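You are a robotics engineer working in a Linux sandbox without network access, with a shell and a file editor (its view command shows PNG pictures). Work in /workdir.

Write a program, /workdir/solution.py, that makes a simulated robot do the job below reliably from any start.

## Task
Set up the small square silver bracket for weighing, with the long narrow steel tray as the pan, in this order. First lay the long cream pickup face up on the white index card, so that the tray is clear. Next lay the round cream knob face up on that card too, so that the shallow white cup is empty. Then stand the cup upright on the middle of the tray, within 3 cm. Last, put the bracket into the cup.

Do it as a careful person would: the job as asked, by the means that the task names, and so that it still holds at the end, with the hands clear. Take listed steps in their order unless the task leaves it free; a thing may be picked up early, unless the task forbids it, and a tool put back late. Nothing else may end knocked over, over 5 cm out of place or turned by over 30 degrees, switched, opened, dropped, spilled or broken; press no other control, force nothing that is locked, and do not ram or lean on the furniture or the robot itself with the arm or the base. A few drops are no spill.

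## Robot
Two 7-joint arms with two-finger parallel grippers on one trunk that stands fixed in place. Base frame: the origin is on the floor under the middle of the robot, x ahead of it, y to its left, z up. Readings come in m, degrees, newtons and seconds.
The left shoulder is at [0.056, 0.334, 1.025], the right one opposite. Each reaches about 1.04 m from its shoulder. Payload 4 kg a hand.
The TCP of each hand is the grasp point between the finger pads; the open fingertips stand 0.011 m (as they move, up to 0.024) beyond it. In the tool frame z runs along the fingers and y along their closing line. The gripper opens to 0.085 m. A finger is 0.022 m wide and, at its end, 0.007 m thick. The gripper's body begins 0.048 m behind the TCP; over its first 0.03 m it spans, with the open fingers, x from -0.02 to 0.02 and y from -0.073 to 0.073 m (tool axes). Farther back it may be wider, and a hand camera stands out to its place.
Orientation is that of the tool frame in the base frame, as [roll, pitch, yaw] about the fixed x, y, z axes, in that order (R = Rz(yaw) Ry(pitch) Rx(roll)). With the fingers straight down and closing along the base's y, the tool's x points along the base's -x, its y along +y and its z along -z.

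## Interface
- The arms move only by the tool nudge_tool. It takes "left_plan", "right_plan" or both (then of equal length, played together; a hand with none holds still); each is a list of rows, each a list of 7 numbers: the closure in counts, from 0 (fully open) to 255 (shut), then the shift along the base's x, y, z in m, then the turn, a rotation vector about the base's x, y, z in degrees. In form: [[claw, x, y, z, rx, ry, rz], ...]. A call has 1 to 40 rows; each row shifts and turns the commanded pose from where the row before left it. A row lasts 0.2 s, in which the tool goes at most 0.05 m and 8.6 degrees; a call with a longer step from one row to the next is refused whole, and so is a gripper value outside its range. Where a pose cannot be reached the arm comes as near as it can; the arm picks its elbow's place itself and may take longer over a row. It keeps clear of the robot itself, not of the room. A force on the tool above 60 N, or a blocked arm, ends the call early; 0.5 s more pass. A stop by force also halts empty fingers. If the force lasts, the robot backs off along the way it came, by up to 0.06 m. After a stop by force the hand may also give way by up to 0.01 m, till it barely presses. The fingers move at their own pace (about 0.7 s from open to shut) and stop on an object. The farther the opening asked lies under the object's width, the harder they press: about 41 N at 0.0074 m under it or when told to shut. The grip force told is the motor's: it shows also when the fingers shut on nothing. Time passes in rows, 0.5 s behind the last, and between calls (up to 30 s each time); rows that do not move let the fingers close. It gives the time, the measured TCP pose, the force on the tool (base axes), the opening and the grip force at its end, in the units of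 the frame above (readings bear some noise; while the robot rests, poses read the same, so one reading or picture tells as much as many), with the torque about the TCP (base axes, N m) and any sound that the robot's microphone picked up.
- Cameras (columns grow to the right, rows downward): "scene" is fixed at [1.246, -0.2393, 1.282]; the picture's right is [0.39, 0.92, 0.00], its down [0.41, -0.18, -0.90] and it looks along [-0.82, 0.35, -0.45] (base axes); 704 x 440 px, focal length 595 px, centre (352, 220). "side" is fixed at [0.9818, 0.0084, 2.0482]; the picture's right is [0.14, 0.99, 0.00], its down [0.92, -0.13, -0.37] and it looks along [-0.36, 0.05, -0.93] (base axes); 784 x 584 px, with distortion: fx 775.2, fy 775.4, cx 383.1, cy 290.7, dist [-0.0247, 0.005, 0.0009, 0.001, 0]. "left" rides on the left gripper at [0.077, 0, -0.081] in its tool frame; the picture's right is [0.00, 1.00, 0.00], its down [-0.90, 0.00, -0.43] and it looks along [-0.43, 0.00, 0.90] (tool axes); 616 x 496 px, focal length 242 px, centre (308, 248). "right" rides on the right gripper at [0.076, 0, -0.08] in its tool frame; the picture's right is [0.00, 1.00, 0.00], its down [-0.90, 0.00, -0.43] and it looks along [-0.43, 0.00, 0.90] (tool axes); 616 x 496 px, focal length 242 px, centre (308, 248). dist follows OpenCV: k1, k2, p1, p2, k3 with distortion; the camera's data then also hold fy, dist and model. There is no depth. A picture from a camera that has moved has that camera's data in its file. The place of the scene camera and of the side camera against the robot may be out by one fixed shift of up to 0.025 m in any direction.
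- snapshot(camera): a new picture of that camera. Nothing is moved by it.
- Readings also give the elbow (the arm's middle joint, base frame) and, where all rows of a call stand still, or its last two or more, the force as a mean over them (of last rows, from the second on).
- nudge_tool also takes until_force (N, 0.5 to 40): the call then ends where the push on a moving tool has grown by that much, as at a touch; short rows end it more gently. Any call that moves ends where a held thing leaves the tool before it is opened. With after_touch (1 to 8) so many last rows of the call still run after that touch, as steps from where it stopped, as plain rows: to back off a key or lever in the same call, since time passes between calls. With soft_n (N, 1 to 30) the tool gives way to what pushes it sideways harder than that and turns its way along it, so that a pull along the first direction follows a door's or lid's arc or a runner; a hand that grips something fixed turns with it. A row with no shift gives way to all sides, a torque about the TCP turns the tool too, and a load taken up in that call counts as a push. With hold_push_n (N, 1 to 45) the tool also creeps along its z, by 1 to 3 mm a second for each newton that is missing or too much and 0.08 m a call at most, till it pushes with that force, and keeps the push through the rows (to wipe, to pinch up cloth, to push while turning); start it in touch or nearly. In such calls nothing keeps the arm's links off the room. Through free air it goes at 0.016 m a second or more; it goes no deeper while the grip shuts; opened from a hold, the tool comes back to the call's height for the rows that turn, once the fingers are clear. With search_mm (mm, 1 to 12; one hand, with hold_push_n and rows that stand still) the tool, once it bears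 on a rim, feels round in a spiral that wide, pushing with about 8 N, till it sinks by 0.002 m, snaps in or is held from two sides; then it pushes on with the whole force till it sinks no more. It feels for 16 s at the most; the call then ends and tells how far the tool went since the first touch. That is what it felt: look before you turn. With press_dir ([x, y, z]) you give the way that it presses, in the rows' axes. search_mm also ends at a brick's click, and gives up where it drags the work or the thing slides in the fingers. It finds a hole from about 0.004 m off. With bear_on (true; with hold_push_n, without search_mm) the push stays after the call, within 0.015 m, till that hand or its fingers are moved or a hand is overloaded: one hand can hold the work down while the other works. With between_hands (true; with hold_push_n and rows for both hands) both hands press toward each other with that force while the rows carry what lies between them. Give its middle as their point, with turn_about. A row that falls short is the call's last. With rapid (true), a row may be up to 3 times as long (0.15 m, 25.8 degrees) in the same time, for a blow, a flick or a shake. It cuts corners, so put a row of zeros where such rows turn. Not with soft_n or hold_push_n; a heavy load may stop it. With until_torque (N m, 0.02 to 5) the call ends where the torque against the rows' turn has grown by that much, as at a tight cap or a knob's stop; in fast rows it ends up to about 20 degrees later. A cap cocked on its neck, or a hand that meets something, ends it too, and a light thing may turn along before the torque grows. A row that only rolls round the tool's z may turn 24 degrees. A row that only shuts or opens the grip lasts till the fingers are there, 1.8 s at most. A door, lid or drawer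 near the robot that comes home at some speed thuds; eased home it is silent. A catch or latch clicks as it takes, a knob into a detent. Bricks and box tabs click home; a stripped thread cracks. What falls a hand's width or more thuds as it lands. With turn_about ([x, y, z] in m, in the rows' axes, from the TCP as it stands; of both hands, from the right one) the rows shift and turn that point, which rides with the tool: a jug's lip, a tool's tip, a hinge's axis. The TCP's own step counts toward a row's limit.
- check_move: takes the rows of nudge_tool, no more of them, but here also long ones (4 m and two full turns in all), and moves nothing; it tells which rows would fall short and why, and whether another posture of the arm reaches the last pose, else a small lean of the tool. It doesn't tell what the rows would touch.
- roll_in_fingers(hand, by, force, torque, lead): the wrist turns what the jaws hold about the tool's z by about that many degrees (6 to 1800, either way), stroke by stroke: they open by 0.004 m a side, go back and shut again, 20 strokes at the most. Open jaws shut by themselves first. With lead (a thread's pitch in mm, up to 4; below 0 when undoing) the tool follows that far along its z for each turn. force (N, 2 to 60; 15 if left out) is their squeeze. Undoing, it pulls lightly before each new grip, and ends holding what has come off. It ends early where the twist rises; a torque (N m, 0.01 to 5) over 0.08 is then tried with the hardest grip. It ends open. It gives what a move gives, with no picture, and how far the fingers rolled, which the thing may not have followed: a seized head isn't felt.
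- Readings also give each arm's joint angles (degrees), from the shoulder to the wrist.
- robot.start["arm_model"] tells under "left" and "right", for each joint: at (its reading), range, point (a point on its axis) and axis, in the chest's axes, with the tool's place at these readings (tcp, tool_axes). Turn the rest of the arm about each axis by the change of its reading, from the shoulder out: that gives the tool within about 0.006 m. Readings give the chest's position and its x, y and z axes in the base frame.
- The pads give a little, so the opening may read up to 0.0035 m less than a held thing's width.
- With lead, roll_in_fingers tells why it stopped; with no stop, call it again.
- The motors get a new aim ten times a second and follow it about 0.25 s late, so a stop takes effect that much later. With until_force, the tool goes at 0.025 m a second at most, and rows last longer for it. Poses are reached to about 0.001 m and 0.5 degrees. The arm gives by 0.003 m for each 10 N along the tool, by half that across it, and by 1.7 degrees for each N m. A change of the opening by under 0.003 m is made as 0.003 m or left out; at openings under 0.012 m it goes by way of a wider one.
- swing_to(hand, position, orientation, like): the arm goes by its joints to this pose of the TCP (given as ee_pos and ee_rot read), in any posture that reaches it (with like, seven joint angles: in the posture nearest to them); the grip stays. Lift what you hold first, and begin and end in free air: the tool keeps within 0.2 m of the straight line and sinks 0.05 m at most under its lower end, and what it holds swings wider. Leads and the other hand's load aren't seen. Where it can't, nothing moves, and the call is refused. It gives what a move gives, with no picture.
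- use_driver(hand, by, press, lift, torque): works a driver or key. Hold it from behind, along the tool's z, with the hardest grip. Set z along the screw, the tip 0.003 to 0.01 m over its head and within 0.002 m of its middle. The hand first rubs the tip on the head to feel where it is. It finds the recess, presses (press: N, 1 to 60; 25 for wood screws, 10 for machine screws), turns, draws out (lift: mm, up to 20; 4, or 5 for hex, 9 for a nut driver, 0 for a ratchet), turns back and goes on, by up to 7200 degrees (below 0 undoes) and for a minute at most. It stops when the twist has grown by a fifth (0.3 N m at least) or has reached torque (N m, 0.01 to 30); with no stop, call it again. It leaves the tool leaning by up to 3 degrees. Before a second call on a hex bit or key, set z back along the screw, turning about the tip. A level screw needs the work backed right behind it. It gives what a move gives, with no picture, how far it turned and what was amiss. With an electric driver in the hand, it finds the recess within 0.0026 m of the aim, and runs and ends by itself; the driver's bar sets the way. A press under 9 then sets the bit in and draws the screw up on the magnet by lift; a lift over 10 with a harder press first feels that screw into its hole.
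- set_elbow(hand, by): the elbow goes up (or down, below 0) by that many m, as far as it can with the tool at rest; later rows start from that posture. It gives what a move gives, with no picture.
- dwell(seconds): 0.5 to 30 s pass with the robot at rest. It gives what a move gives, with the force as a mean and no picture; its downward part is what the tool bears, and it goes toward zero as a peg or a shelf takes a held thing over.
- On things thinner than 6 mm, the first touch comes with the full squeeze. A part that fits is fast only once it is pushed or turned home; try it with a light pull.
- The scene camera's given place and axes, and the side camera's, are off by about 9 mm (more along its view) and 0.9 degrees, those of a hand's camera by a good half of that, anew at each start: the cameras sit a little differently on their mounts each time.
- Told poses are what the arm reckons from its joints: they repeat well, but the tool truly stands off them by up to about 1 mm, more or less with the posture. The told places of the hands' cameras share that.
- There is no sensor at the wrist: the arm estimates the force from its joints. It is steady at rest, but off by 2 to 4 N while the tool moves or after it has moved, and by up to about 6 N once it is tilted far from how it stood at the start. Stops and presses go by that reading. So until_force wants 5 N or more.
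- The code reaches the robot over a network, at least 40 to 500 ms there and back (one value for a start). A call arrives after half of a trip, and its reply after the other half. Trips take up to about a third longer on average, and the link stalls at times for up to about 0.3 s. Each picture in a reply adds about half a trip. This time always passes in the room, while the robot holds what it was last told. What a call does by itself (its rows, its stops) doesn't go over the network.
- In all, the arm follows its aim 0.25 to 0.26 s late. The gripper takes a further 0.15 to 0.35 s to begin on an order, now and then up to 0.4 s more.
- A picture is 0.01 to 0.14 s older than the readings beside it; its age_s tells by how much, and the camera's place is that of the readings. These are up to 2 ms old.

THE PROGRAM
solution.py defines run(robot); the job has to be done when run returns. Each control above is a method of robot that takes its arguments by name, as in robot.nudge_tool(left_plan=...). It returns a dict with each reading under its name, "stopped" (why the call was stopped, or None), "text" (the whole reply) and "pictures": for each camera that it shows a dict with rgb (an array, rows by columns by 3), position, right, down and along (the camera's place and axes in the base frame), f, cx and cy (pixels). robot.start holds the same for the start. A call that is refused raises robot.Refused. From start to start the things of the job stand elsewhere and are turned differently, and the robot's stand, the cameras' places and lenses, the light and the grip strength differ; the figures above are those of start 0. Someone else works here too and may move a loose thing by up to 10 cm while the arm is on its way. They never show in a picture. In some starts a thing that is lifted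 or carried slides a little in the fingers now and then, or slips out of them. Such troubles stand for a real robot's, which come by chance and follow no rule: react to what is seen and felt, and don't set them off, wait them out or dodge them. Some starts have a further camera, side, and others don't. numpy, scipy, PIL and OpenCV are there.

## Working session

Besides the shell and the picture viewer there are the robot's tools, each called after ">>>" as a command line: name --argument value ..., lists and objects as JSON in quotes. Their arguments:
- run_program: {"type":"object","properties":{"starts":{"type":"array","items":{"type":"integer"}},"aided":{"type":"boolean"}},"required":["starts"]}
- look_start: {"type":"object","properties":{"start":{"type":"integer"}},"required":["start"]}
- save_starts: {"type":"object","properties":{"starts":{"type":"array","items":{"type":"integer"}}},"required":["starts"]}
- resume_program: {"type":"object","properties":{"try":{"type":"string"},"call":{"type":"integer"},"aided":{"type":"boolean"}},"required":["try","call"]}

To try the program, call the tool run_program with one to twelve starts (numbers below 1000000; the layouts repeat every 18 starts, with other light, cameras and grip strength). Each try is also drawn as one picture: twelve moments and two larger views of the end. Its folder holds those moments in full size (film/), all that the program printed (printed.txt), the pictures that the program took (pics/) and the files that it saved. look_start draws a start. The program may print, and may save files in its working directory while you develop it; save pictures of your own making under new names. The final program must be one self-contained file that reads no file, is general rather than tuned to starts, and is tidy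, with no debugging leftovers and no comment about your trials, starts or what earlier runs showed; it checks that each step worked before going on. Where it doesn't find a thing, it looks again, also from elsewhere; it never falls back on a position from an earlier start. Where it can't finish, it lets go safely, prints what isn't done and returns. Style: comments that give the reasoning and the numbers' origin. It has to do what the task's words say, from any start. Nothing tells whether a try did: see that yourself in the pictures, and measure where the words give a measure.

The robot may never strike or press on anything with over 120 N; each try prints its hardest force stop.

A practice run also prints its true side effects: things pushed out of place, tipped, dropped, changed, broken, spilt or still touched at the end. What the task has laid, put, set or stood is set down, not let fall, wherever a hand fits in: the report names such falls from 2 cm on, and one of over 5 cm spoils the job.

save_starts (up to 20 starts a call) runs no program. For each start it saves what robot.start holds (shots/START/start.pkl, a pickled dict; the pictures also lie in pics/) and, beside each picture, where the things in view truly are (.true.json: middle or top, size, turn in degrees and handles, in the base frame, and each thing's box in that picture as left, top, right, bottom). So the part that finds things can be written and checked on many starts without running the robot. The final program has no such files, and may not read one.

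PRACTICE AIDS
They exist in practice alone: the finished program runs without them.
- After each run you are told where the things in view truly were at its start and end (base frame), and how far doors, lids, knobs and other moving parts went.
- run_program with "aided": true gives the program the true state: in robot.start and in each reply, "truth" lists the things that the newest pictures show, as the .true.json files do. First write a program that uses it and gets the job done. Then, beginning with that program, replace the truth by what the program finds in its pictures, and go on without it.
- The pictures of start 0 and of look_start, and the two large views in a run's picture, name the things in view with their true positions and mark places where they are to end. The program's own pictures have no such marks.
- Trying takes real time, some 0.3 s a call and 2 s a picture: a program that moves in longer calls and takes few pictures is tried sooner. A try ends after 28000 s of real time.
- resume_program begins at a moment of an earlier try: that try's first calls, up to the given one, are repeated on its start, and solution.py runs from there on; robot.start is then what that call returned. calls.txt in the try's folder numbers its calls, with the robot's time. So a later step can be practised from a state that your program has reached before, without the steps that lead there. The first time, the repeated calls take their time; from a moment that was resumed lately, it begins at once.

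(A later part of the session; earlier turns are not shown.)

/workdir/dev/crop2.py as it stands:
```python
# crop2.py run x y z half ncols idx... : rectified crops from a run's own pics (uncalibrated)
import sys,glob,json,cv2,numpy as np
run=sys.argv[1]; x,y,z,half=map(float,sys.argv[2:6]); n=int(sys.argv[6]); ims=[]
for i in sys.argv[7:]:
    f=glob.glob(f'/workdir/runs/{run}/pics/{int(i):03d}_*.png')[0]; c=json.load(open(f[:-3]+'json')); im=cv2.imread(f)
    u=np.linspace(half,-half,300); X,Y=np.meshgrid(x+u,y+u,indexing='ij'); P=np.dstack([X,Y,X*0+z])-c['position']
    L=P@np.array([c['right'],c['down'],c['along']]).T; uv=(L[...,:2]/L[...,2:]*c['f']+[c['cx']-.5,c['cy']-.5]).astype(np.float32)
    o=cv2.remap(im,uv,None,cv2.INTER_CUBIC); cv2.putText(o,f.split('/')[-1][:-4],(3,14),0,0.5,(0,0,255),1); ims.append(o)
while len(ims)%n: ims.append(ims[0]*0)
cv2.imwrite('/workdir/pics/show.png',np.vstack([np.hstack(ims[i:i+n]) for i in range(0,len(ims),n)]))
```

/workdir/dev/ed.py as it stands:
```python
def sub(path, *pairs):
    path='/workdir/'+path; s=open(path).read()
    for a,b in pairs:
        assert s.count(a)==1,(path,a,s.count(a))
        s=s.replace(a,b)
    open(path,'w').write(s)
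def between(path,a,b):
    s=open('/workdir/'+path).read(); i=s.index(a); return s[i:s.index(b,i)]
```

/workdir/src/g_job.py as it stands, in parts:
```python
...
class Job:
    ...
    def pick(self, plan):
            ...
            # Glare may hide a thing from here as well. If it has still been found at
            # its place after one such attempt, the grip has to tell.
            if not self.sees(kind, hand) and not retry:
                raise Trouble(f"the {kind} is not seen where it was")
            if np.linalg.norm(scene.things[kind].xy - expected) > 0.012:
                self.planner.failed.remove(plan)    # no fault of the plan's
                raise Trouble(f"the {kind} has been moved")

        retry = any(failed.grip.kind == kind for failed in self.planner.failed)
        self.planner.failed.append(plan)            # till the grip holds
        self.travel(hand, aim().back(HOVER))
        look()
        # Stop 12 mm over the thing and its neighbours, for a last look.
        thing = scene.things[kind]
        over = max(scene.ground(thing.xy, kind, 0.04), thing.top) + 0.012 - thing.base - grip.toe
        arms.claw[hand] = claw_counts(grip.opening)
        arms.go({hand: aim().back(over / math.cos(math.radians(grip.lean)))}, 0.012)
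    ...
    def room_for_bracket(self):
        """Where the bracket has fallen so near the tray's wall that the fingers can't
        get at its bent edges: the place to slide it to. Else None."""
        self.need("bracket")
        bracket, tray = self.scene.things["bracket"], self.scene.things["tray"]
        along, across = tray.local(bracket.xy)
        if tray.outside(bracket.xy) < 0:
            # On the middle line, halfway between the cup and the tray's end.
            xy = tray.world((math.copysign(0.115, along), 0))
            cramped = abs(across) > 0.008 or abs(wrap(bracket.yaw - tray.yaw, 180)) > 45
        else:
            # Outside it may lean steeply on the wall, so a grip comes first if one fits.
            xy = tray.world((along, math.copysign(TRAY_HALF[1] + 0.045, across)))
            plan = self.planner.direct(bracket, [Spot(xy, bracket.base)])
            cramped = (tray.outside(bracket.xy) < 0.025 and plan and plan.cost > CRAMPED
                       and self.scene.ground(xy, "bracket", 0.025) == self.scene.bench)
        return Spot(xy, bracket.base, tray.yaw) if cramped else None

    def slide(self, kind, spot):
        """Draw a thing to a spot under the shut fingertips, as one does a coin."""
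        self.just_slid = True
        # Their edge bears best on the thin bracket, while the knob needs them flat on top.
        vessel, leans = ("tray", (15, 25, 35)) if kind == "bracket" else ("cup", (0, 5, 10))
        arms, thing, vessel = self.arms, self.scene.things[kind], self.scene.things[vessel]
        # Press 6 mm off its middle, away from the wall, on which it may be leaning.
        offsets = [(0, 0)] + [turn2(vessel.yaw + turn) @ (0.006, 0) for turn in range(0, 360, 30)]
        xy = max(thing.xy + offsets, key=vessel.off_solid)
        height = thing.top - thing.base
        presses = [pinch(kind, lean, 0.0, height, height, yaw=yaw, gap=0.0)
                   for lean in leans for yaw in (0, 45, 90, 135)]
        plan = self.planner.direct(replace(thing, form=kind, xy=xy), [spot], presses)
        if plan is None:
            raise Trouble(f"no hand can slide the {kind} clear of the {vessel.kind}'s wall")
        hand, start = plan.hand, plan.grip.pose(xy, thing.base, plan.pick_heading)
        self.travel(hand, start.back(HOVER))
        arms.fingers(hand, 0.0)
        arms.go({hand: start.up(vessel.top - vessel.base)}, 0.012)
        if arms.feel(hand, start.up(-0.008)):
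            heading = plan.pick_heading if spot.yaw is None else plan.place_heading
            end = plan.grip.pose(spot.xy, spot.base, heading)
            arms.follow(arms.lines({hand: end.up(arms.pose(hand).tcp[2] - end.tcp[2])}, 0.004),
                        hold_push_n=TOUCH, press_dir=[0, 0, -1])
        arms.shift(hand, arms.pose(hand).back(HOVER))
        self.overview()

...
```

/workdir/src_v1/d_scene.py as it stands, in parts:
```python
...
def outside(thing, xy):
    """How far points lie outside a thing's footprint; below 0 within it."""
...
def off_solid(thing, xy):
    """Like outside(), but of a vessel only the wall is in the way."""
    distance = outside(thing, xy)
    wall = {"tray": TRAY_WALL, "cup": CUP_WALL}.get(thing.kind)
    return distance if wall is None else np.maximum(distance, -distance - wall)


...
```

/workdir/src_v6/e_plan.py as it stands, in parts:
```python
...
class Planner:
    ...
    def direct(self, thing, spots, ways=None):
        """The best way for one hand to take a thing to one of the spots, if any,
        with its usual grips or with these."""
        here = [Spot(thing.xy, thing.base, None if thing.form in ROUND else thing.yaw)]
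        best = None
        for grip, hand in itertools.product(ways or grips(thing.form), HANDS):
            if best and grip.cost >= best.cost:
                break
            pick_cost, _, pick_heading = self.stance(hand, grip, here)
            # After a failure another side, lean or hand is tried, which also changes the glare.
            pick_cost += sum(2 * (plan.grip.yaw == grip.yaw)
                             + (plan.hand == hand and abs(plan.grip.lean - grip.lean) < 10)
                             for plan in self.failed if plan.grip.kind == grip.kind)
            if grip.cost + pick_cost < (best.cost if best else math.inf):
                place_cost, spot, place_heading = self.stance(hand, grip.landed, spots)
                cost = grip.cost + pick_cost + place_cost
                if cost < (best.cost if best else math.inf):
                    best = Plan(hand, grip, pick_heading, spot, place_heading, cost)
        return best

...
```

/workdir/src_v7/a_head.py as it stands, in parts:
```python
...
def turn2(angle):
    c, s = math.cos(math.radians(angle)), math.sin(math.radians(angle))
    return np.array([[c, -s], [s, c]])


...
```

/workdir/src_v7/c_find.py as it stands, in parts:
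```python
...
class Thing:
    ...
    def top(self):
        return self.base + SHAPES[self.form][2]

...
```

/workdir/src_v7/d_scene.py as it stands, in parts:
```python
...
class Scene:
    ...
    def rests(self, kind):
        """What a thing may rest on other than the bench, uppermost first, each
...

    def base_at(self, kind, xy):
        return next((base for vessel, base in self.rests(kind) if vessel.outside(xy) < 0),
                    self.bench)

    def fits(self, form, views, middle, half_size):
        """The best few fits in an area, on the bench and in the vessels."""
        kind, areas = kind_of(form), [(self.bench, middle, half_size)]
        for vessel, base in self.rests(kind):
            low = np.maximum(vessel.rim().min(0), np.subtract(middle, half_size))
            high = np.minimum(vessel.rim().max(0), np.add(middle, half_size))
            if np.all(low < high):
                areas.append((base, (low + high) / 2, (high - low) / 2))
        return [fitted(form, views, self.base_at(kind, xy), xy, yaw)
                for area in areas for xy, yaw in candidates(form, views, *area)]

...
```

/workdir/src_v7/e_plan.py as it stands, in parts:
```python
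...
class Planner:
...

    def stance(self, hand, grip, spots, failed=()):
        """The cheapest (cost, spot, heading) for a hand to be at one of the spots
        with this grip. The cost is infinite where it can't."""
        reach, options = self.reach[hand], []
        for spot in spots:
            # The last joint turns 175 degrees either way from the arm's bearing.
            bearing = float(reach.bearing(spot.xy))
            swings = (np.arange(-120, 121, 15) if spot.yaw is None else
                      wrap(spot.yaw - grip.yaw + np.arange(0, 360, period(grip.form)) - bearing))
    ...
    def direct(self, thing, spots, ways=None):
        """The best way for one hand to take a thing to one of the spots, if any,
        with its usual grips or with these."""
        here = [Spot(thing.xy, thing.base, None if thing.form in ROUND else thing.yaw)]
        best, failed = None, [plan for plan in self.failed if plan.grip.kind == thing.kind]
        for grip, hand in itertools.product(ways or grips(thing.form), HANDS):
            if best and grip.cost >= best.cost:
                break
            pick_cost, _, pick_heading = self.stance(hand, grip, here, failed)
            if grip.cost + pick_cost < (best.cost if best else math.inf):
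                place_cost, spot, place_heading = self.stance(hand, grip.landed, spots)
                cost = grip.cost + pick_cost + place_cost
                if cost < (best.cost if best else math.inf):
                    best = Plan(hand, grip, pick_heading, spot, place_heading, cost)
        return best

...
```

```bash
cd /workdir && python3 dev/crop2.py 050_start6003 0.71 -0.10 0.806 0.07 4 124 130 132 148; cat runs/050_start6003/pics/134_right.json | head -c 300
```

```text
{"position": [0.6463, -0.2107, 1.0084], "right": [0.2013, -0.9796, 0.0019], "down": [-0.947, -0.1951, -0.2551], "along": [0.2503, 0.0496, -0.967], "f": 242.5, "cx": 308.0, "cy": 248.0, "age_s": 0.029}
```

View /workdir/pics/show.png

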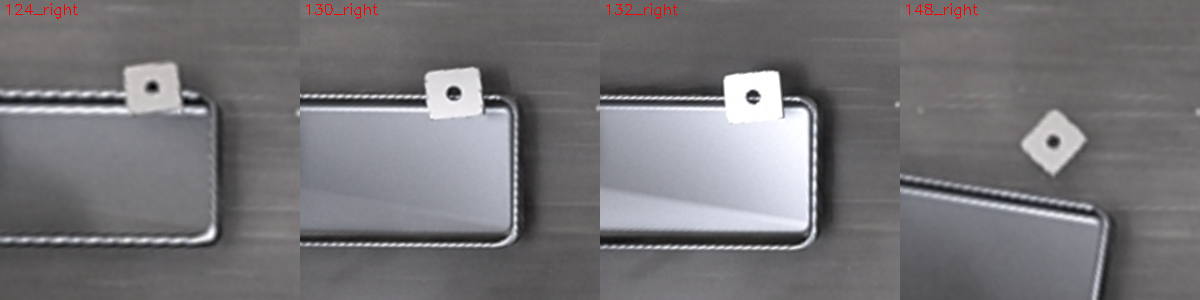

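```bash
cd /workdir && cat > /tmp/e8.py <<'E'
exec(open('/workdir/dev/ed.py').read())
sub('src/d_scene.py',(between('src/d_scene.py','    def base_at(self, kind, xy):','    def fits('),
'''    def base_at(self, kind, xy):
        for vessel, base in self.rests(kind):
            if vessel.outside(xy) < 0:
                # The tray's wall is wide enough for the bracket to come to rest on top.
                perched = (kind, vessel.kind) == ("bracket", "tray") and vessel.off_solid(xy) < 0
                return vessel.top if perched else base
        return self.bench

'''))
sub('src/e_plan.py',
('''    def stance(self, hand, grip, spots, failed=()):''','''    def failures(self, kind):
        return [plan for plan in self.failed if plan.grip.kind == kind]

    def stance(self, hand, grip, spots, failed=()):'''),
('''        best, failed = None, [plan for plan in self.failed if plan.grip.kind == thing.kind]
''','''        best = None
'''),
('self.stance(hand, grip, here, failed)','self.stance(hand, grip, here, self.failures(thing.kind))'))
sub('src/g_job.py',
('retry = any(failed.grip.kind == kind for failed in self.planner.failed)','retry = bool(self.planner.failures(kind))'),
('''        if tray.outside(bracket.xy) < 0:
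            # On the middle line''','''        if bracket.base == tray.top and not self.planner.failures("bracket"):
            return None     # on top of the wall it is free to be gripped
        if tray.outside(bracket.xy) < 0:
            # On the middle line'''),
('''        # Press 6 mm off its middle, away from the wall, on which it may be leaning.
        offsets = [(0, 0)] + [turn2(vessel.yaw + turn) @ (0.006, 0) for turn in range(0, 360, 30)]
        xy = max(thing.xy + offsets, key=vessel.off_solid)
''','''        # Press 6 mm off its middle, on the spot's side of the wall, on which it may be leaning.
        offsets = [(0, 0)] + [turn2(vessel.yaw + turn) @ (0.006, 0) for turn in range(0, 360, 30)]
        xy = (min if vessel.outside(spot.xy) < 0 else max)(thing.xy + offsets, key=vessel.outside)
'''))
E
python3 /tmp/e8.py; python3 dev/build.py dev; sed 's/  */ /g; s/ b0\.8[0-9]*//; s/array//' runs/049_start45/log.txt | awk '/c(14[89]|15[0-9]|16[0-9])\]/' | grep -vE "find.* (card|tray|pickup|bracket) " | cut -c1-150 | head -12; python3 dev/crop2.py 050_start6011 0.725 0.38 0.816 0.06 4 $(ls runs/050_start6011/pics | grep "png" | awk -F_ '$1>62 && $1<100 {print $1}' | head -8); awk '$1>=46 && $1<=62 {printf "%s:%s:%s ",$1,$2,substr($4,1,2)}' runs/050_start6011/calls.txt
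```

```text
[311.4 c148] PRINT(knob)#51/3 knob [0.7182 0.2685] 0 sc0.82 seen1.00 | err [-0.8 0.5] dz0.6 yaw0 tilt0
[311.4 c148] PRINT SLID r7 tilt0 cup[0.723, 0.274]
[311.4 c148] PLAN True ('left', 'knob', 'lean', 25, 'toe', 0.009, 'yaw', 0.0, 'gap', 0.008, 'h', 24, -26, ([ 0.686 , -0.2029]), 4.53)
[321.7 c150] find#52/1 knob [0.7184 0.2685] 0 sc0.84 seen1.00 | err [-0.6 0.5] dz0.6 yaw0 tilt0
[324.9 c153] find#53/1 knob [0.7185 0.2683] 0 sc0.83 seen1.00 | err [-0.5 0.3] dz0.6 yaw0 tilt0
[329.9 c154] feel False above goal 0.3 [0.3, -0.1, 0.8]
[332.2 c155] grip 0.0171 0.2 [0.7181 0.2671 0.8433]
[332.2 c155] PRINT Looking again: the knob is not squarely between the fingers
[350.2 c169] find#57/4 cup [0.723 0.2749] 0 sc0.71 seen1.00 | err [-1. -0.1] dz0.6 yaw0 tilt0
[350.2 c169] find#57/4 knob [0.7208 0.2656] 0 sc0.70 seen0.99 | err [-1.2 -0.4] dz0.6 yaw0 tilt0
46:126.9:nu 47:127.1:sn 48:129.3:nu 49:133.0:nu 50:133.2:sn 51:135.2:nu 52:136.5:nu 53:136.9:sn 54:142.1:nu 55:143.8:nu 56:145.5:nu 57:147.6:nu 58:149.4:nu 59:150.9:nu 60:152.7:sw 61:155.3:sw 62:156.2:sw 
```

>>> resume_program --try "050_start6003" --call 89 --aided true

```text
start 6003: the program ran to its end; ended at 530 s after 121 calls; force stops 0; side effects: none; picture: runs/051_start6003/film.png
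truly, at the start (base frame, m): cream spare pickup middle [0.702, -0.056, 0.811], turned -115.0 degrees; white index card middle [0.705, -0.24, 0.8], turned -90.0 degrees; control knob middle [0.725, 0.28, 0.81], turned -90.0 degrees; white parts cup middle [0.725, 0.28, 0.815], turned -90.0 degrees; steel iron tray top [0.705, 0.03, 0.804], turned -90.0 degrees; jack bracket middle [0.789, -0.335, 0.802], turned -93.0 degrees; steel iron tray middle [0.705, 0.03, 0.806], turned -90.0 degrees
truly, at the end (base frame, m): cream spare pickup middle [0.72, -0.233, 0.808], turned -91.0 degrees; white index card middle [0.705, -0.24, 0.8], turned -90.0 degrees; control knob middle [0.687, -0.204, 0.806], turned -95.0 degrees; white parts cup middle [0.707, 0.032, 0.827], turned -85.0 degrees; steel iron tray top [0.706, 0.03, 0.804], turned -90.0 degrees; jack bracket middle [0.706, 0.033, 0.818], turned -113.0 degrees
truly, parts that move: third tuning peg turns from 0 (shut) to 360 (open) degrees: 0 at the start, 0 to 0 on the way, 0 at the end; second tuning peg turns from 0 (shut) to 360 (open) degrees: 0 at the start, 0 to 0 on the way, 0 at the end; first tuning peg turns from 0 (shut) to 360 (open) degrees: 0 at the start, 0 to 0 on the way, 0 at the end; ink pad lid turns from 0 (shut) to 115 (open) degrees: -0 at the start, -0 to -0 on the way, -0 at the end; third string post turns from 0 (shut) to 360 (open) degrees: 0 at the start, 0 to 0 on the way, 0 at the end
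```

View /workdir/pics/show.png

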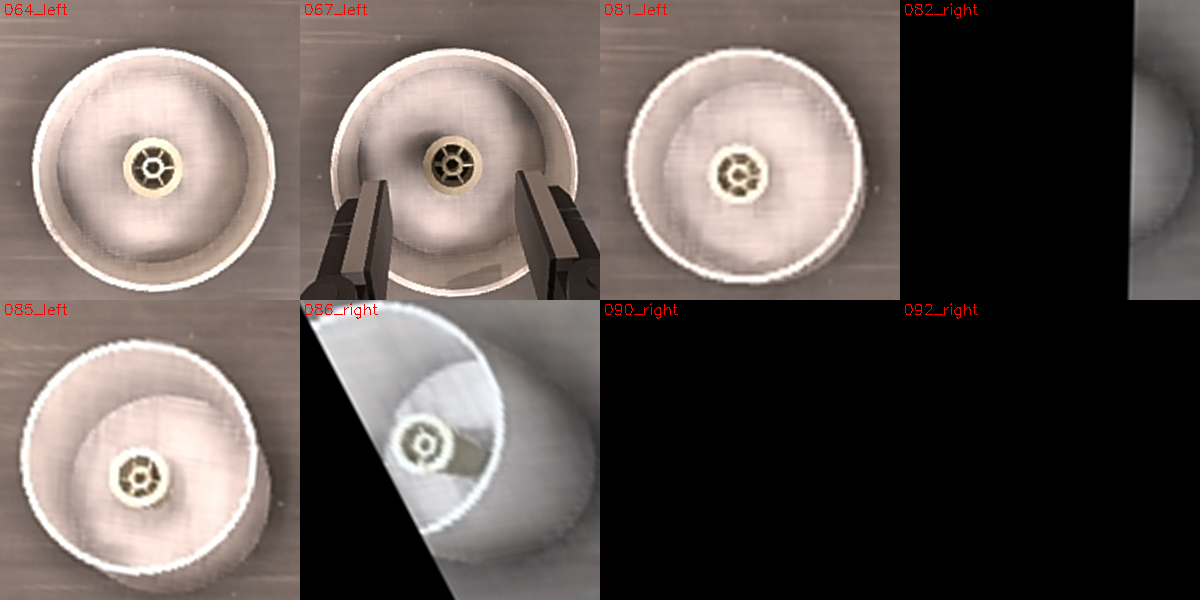

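```bash
cd /workdir && ls && ls dev src runs | head -120 && cat src/e_plan.py
```

```text
dev
pics
runs
shots
solution.py
src
src_v1
src_v2
src_v3
src_v4wip
src_v4wip2
src_v5
src_v6
src_v7
start0
dev:
bench.py
build.py
crop.py
crop2.py
ed.py
exlib.py
kin.py
knoblab.pkl
knobset.pkl
lg.sh
mk_knobset.py
off.py
pr.sh
summ.py
t_b.py
t_cal.py
t_fallen.py
t_fallen2.py
t_fallen3.py
t_find.py
t_knobviews.py
t_ks.py
t_kv10.py
t_kv11.py
t_kv2.py
t_kv3.py
t_kv4.py
t_kv5.py
t_kv6.py
t_kv7.py
t_kv8.py
t_kv9.py
t_kw.py
t_plan.py
t_plan2.py
t_plan3.py
t_plan4.py
t_prof.py
t_show.py
t_tipcup.py
t_tipcup2.py
t_tp.py
t_tp2.py
t_tp3.py
t_v.py
tools_list.py
v.py
wrap.py
x_br.py
x_br2.py
x_br3.py
x_br4.py
x_seed.py
x_settle.py
x_slip.py
x_tip.py
x_touch.py
x_wall.py

runs:
003_start0
004_start0
005_start0
006_start1
006_start16
006_start17
006_start2
006_start3
006_start4
007_start0
007_start1
008_start1
009_start1
010_start17
010_start8
011_start17
012_start15
012_start18
012_start2
012_start3
012_start4
012_start8
013_start10
013_start11
013_start12
013_start13
013_start14
013_start16
013_start19
013_start21
013_start5
013_start6
013_start7
013_start9
014_start6
015_start6
016_start6
020_start12
020_start19
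020_start2005
020_start2011
020_start2037
020_start2047
020_start2052
020_start2056
020_start21
020_start22
020_start6
020_start777778
021_start6
022_start21
023_start21
024_start21
025_start12
026_start21
027_start3000
027_start3001
027_start3002
027_start3003
# ------------------------------------------------------------------ planning

HOVER = 0.075       # back along the fingers from a grip, to look with open fingers
GAP = 0.008         # between each pad and the thing, before a grip and after it
# Room under a carried thing. It is kept small, so that a thing that slips has under
# 5 cm to fall, but covers how far each can tilt and slide while it is still held.
CARRY_ROOM = {"pickup": 0.012, "knob": 0.008, "cup": 0.027, "bracket": 0.007}
# Plans are compared by their costs, of which a slight drawback adds about 1.
CRAMPED = 12.0      # the cost of too little room for the fingers


@dataclass(frozen=True, eq=False)
class Pose:
    tcp: np.ndarray
    heading: float
    lean: float

    @property
    def axes(self):
        return tool_axes(self.heading, self.lean)

    def back(self, distance):
        return replace(self, tcp=self.tcp - distance * self.axes[:, 2])

    def up(self, height):
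        return replace(self, tcp=self.tcp + height * UP)

    def out(self, distance):
        return replace(self, tcp=self.tcp + [distance, 0, 0])

    def rows_to(self, goal, step):
        """How many rows it takes to a goal, at `step` and 7 degrees a row."""
        turn = math.hypot(goal.heading - self.heading, goal.lean - self.lean)
        return math.ceil(max(np.linalg.norm(goal.tcp - self.tcp) / step, turn / 7, 1))

    def line_to(self, goal, rows):
        # Headings are not wrapped, so the wrist never turns through its end stop.
        return [Pose(*values) for values in zip(
            *(np.linspace(a, b, rows + 1)[1:] for a, b in (
                (self.tcp, goal.tcp), (self.heading, goal.heading), (self.lean, goal.lean))))]


def turned(offsets, headings):
    """Points (..., 3) turned about z by each heading: (headings, ..., 3)."""
    turns = Rotation.from_euler("z", np.reshape(headings, (-1, 1)), degrees=True).as_matrix()
    return np.einsum("nij,...j->n...i", turns, offsets)


class Reach:
    """What an arm can reach, from its model: the wrist has to lie within the
    length of upper arm and forearm from the shoulder."""

    def __init__(self, start, hand):
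        model = start["arm_model"][hand]
        shoulder, elbow, wrist = np.array(model["point"])[[1, 3, 5]]
        self.shoulder = start["chest position"] + shoulder @ np.array(start["chest axes"])
        self.length = np.linalg.norm(elbow - shoulder) + np.linalg.norm(wrist - elbow)
        self.hand_length = np.linalg.norm(model["tcp"] - wrist)

    def bearing(self, xy):
        way = np.asarray(xy)[..., :2] - self.shoulder[:2]
        return np.degrees(np.arctan2(way[..., 1], way[..., 0]))

    def spare(self, tcps, ways):
        """How much farther the arm could stretch or fold, with the fingers pointing
        these ways. It keeps 15 mm, so that the elbow stays bent, and at the elbow's
        stop the wrist is still 0.25 m from the shoulder."""
        span = np.linalg.norm(tcps - self.hand_length * ways - self.shoulder, axis=-1)
        return np.minimum(self.length - 0.015 - span, span - 0.25)


@dataclass(frozen=True, eq=False)
class Grip:
    """A way to hold a thing. Unless there is a `flip`, the lean stays the same
    from picking up to setting down, so the thing stays level."""
    form: str
    lean: float
    width: float            # between the pads
    toe: float              # the fingertips' lowest corner above the thing's underside
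    depth: float            # and under the height at which the pads bear on it
    tcp: np.ndarray         # the TCP from the middle of its underside, at heading 0
    yaw: float = 0.0        # the thing's yaw less the heading
    gap: float = GAP
    flip: float = 0.0       # the change of lean that turns a fallen thing over
    cost: float = 0.0

    @property
    def kind(self):
        return kind_of(self.form)

    @property
    def opening(self):
        return min(self.width + 2 * self.gap, WIDEST)

    @property
    def landed(self):
        """The grip after its flip. The thing then stands on an edge, with its middle
        about 11 mm up, and settles into its next form when it is let go."""
        if not self.flip:
            return self
        lever = Rotation.from_euler("y", -self.flip, degrees=True).apply(
            self.tcp - SHAPES[self.form][2] / 2 * UP)
        return replace(self, form=FALLEN[self.form], lean=self.lean + self.flip, flip=0,
                       tcp=lever + 0.011 * UP)

    def pose(self, xy, base, heading):
        return Pose(at_height(xy, base) + turned(self.tcp, heading)[0], heading, self.lean)

    def fingers(self):
        """Points on the gripper's body and in the space that the fingers sweep as they
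        close, from the same origin as `tcp`; so close that no wall passes between them."""
        # A finger is 7 mm thick at its end and twice that from 20 mm up.
        ups = np.array([0, 0.005, 0.01, 0.014, 0.017, 0.02, 0.025, 0.04])
        thickness = np.interp(ups, (0.01, 0.02, 0.04), (0.007, 0.015, 0.025))
        points = [(x * FINGER_HALF_WIDTH, sign * y, tip_reach(self.width) - up)
                  for up, thick in zip(ups, thickness)
                  for y in np.linspace(self.width / 2, self.opening / 2 + thick, 5)
                  for x in (-1, 0, 1) for sign in (1, -1)]
        # The body's front edges, its back, and the camera.
        points += [(x, y, z) for y in np.linspace(-0.073, 0.073, 7)
                   for x, z in ((-0.02, -0.048), (0.02, -0.048), (-0.045, -0.1), (0.09, -0.07))]
        return self.tcp + np.array(points) @ tool_axes(0, self.lean).T


def pinch(form, lean, width, toe, contact, ahead=0.0, aside=0.0, cost=0.0, **more):
    """The grip whose pads bear on a thing at the height `contact`, with the thing's
    middle so far ahead of them and to their left. Upright fingers cost least."""
    sin, cos, depth = math.sin(math.radians(lean)), math.cos(math.radians(lean)), contact - toe
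    # At that height the leaning pad spans from `rear` to `front` of its lowest corner.
    rear = -depth * sin / cos
    front = min(depth * cos / max(sin, 1e-6), (2 * FINGER_HALF_WIDTH - depth * sin) / cos)
    corner = np.array([-(rear + front) / 2 - ahead, -aside, toe])
    tcp = corner - tool_axes(0, lean) @ [-FINGER_HALF_WIDTH, 0, tip_reach(width)]
    return Grip(form, lean, width, toe, depth, tcp, cost=cost + (lean / 20) ** 2, **more)


def grips(form):
    """The ways to hold a thing, cheapest first: deep grips and wide gaps cost least."""
    leans = range(0, 41 if form == "pickup" else 36, 5)
    if form == "pickup":
        # Across the cover or, failing that, by its round ends, over the ears. Low down, or
        # from above the tray's rim where that is in the way, though it may slide out of that.
        above_rim = TRAY_HEIGHT - TRAY_FLOOR + 0.0012
        ways = [dict(width=2 * half, toe=toe, contact=(toe + PICKUP_HEIGHT) / 2, yaw=yaw, gap=gap,
                     cost=cost + 3 * (toe == above_rim) + (gap < GAP))
                for half, yaw, low, cost in ((COVER_HALF[1], 0, 0.004, 0),
                                             (COVER_HALF[0], 90, 0.005, 3))
                for toe, gap in ((low, GAP), (low, 0.004), (above_rim, GAP))]
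    elif form == "tipped pickup":
        # It topples onto its plate once it is tilted by 40 degrees. For that it is held by
        # the cover's ends, with the pads clear of the ears. Else it is first moved as it lies.
        ways = [dict(width=2 * COVER_HALF[0], toe=0.003, contact=0.01, yaw=270, ahead=-0.009,
                     flip=60)]
        ways += [dict(width=PICKUP_HEIGHT, toe=toe, contact=0.014, yaw=yaw, cost=CRAMPED)
                 for yaw in (0, 180) for toe in (0.004, 0.009)]
    elif form == "knob":
        # By the skirt, which is its widest part and on top.
        ways = [dict(width=2 * KNOB_RADIUS, toe=toe, contact=KNOB_HEIGHT - 0.001, gap=gap,
                     ahead=ahead, cost=(gap < GAP) + 200 * abs(ahead) + 200 * (toe - 0.003))
                for gap in (GAP, 0.004) for ahead in (0, -0.005, 0.005) for toe in (0.003, 0.009)]
    elif form in FALLEN:
        # It topples into its next form once it is tilted past its edge: that takes 25
        # degrees from its side and 65 from its skirt. Where there is no room for the
        # leans that this calls for, it is first moved as it lies, if need be by its faces.
        if form == "tipped knob":
            holds = [(2 * KNOB_RADIUS, 0, 55), (2 * KNOB_RADIUS, 180, -55),
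                     (2 * KNOB_RADIUS, 0, 0), (2 * KNOB_RADIUS, 180, 0),
                     (0.014, 90, 0), (0.014, 270, 0)]
        else:
            holds = [(0.02, 180, -75), (0.02, 180, 0)]
        ways = [dict(width=width, toe=toe, contact=0.011, yaw=yaw, flip=flip, ahead=ahead, gap=gap,
                     cost=12 * (flip == 0) + (gap < GAP))
                for width, yaw, flip in holds
                for toe, gap, ahead in ([(0.003, GAP, 0), (0.003, 0.004, 0)] if flip else
                                        [(0.007, 0.004, ahead) for ahead in (0, -0.005, 0.005)])]
        leans = range(0, 61, 5)
    elif form == "cup":
        # It is wider than the gripper opens, so by its wall, which is curved and
        # keeps the flat pads 5 mm apart.
        ways = [dict(width=0.005, toe=0.011, contact=0.022,
                     aside=sign * (CUP_RADIUS - CUP_WALL / 2)) for sign in (1, -1)]
    else:
        # With the fingertips just off the bench. Its two bent edges are best, as the
        # others are mere sheet if it lies on its back.
        ways = [dict(width=2 * half, toe=0.0008, contact=0.002, yaw=yaw, ahead=ahead, gap=gap,
                     cost=cost + (gap < GAP) + 150 * abs(ahead))
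                for half, yaw, cost in ((BRACKET_HALF[0], 90, 0), (BRACKET_HALF[1], 0, 4))
                for ahead in (0, -0.007, 0.007) for gap in (GAP, 0.004)]
        # Upright pads ride up over so thin a thing; leaning ones catch it with a corner.
        leans = range(15, 46, 5)
    # Beyond these leans the camera or the wrist comes too near the bench.
    return sorted((pinch(form, lean, **way) for way in ways for lean in leans
                   if -20 <= lean + way.get("flip", 0) <= 60), key=lambda grip: grip.cost)


@dataclass(frozen=True, eq=False)
class Spot:
    """A place for a thing; with no yaw it may be turned any way."""
    xy: np.ndarray
    base: float
    yaw: float = None
    cost: float = 0.0


@dataclass(frozen=True, eq=False)
class Plan:
    hand: str
    grip: Grip
    pick_heading: float
    spot: Spot
    place_heading: float
    cost: float


class Planner:
    def __init__(self, scene, reach):
        self.scene, self.reach = scene, reach
        self.failed = []        # plans whose grip or look did not work

    def failures(self, kind):
        return [plan for plan in self.failed if plan.grip.kind == kind]

    def stance(self, hand, grip, spots, failed=()):
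        """The cheapest (cost, spot, heading) for a hand to be at one of the spots
        with this grip. The cost is infinite where it can't."""
        reach, options = self.reach[hand], []
        for spot in spots:
            # The last joint turns 175 degrees either way from the arm's bearing.
            bearing = float(reach.bearing(spot.xy))
            swings = (np.arange(-120, 121, 15) if spot.yaw is None else
                      wrap(spot.yaw - grip.yaw + np.arange(0, 360, period(grip.form)) - bearing))
            options += [(spot, bearing + swing, spot.cost + (swing / 150) ** 2)
                        for swing in swings if abs(swing) <= 135]
        if not options:
            return math.inf, None, None
        origins = np.array([at_height(spot.xy, spot.base) for spot, _, _ in options])
        headings, cost = (np.array([option[k] for option in options]) for k in (1, 2))
        tcps = origins + turned(grip.tcp, headings)
        ways = turned(tool_axes(0, grip.lean)[:, 2], headings)
        spare = reach.spare(np.array([tcps, tcps + 0.05 * UP, tcps - HOVER * ways]), ways).min(0)
        room, clutter = (values.min(1) for values in self.scene.clearance(
            origins[:, None] + turned(grip.fingers(), headings), grip.kind))
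        # Places are known to about 2 mm; with less room than that the fingers may land on
        # something. Clutter is mapped more roughly, so it is only shunned.
        cost = (cost + np.clip(1 - spare / 0.02, 0, 1) + np.clip(1 - room / 0.008, 0, 1)
                + CRAMPED * (room < 0.002) + CRAMPED * (room < 0)
                + 2 * np.clip(1 - clutter / 0.008, 0, 1))
        # After a failure another side, lean or hand is tried, which also changes the glare.
        for plan in failed:
            same_side = (np.abs(wrap(headings - plan.pick_heading)) < 20 if grip.form in ROUND
                         else plan.grip.yaw == grip.yaw)
            cost += 2 * same_side + (plan.hand == hand and abs(plan.grip.lean - grip.lean) < 10)
        cost[spare < 0] = math.inf
        best = int(cost.argmin())
        return cost[best], options[best][0], options[best][1]

    def direct(self, thing, spots, ways=None):
        """The best way for one hand to take a thing to one of the spots, if any,
        with its usual grips or with these."""
        here = [Spot(thing.xy, thing.base, None if thing.form in ROUND else thing.yaw)]
        best = None
        for grip, hand in itertools.product(ways or grips(thing.form), HANDS):
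            if best and grip.cost >= best.cost:
                break
            pick_cost, _, pick_heading = self.stance(hand, grip, here, self.failures(thing.kind))
            if grip.cost + pick_cost < (best.cost if best else math.inf):
                place_cost, spot, place_heading = self.stance(hand, grip.landed, spots)
                cost = grip.cost + pick_cost + place_cost
                if cost < (best.cost if best else math.inf):
                    best = Plan(hand, grip, pick_heading, spot, place_heading, cost)
        return best

    def best(self, thing, spots):
        """The next move toward the spots, and whether it ends there. Where no
        hand reaches both places well, the thing goes by way of the bare bench."""
        plan = self.direct(thing, spots)
        best, final = plan, True
        second_grip_cost = 3.0
        total = plan.cost if plan else math.inf
        if total > second_grip_cost + 1:
            def farther_shoulder(spot):
                return max(np.linalg.norm(spot.xy - r.shoulder[:2]) for r in self.reach.values())

            for stop in sorted(self.scene.bare_spots(thing.kind), key=farther_shoulder)[:6]:
                first = self.direct(thing, [stop])
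                if first is None or np.linalg.norm(stop.xy - thing.xy) < 0.05:
                    continue
                second = self.direct(replace(thing, xy=stop.xy, base=stop.base,
                                             yaw=first.place_heading + first.grip.yaw), spots)
                if second and first.cost + second.cost + second_grip_cost < total:
                    best, final, total = first, False, first.cost + second.cost + second_grip_cost
        return best, final

    def route(self, hand, grip, start, goal):
        """The poses by which to carry a thing, always just over what lies on the way.
        A thing that slips is easiest to pick up again from the bare bench, so the way
        may bend out from the robot to keep off the tray and the other things."""
        # The thing's underside and the fingers, in the tool's axes.
        underside = at_height(flat(spun(OUTLINES[grip.form], grip.yaw)[::4, :1]), 0.0)
        load = (np.vstack([underside, grip.fingers()]) - grip.tcp) @ tool_axes(0, grip.lean)
        routes = []
        for first, last in itertools.product((0, 0.07, 0.12), repeat=2):
            corners = [start, start.out(first), goal.out(last), goal]
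            line = [start] + [pose for a, b in zip(corners, corners[1:])
                              for pose in a.line_to(b, a.rows_to(b, 0.018))]
            tcps = np.array([pose.tcp for pose in line])
            axes = np.array([pose.axes for pose in line])
            loads = load @ axes.transpose(0, 2, 1)
            ground = self.scene.ground(tcps[:, None, :2] + loads[..., :2], grip.kind, 0.012)
            heights = (ground - loads[..., 2]).max(1) + CARRY_ROOM[grip.kind]
            # Climb by 8 mm a row. The arm rounds its path by about a row, so each
            # height holds a row longer.
            apart = np.abs(np.subtract.outer(*[np.arange(len(line))] * 2))
            tcps[:, 2] = (heights - 0.008 * np.maximum(apart - 1, 0)).max(1)
            # A row over something counts as much as five over the bench.
            length = len(line) + 4 * (ground.max(1) > self.scene.bench).sum()
            too_far = self.reach[hand].spare(tcps, axes[..., 2]).min() < 0
            poses = [replace(pose, tcp=tcp) for pose, tcp in zip(line, tcps)]
            routes.append(((too_far, length), poses))
        return min(routes, key=lambda route: route[0])[1]
```

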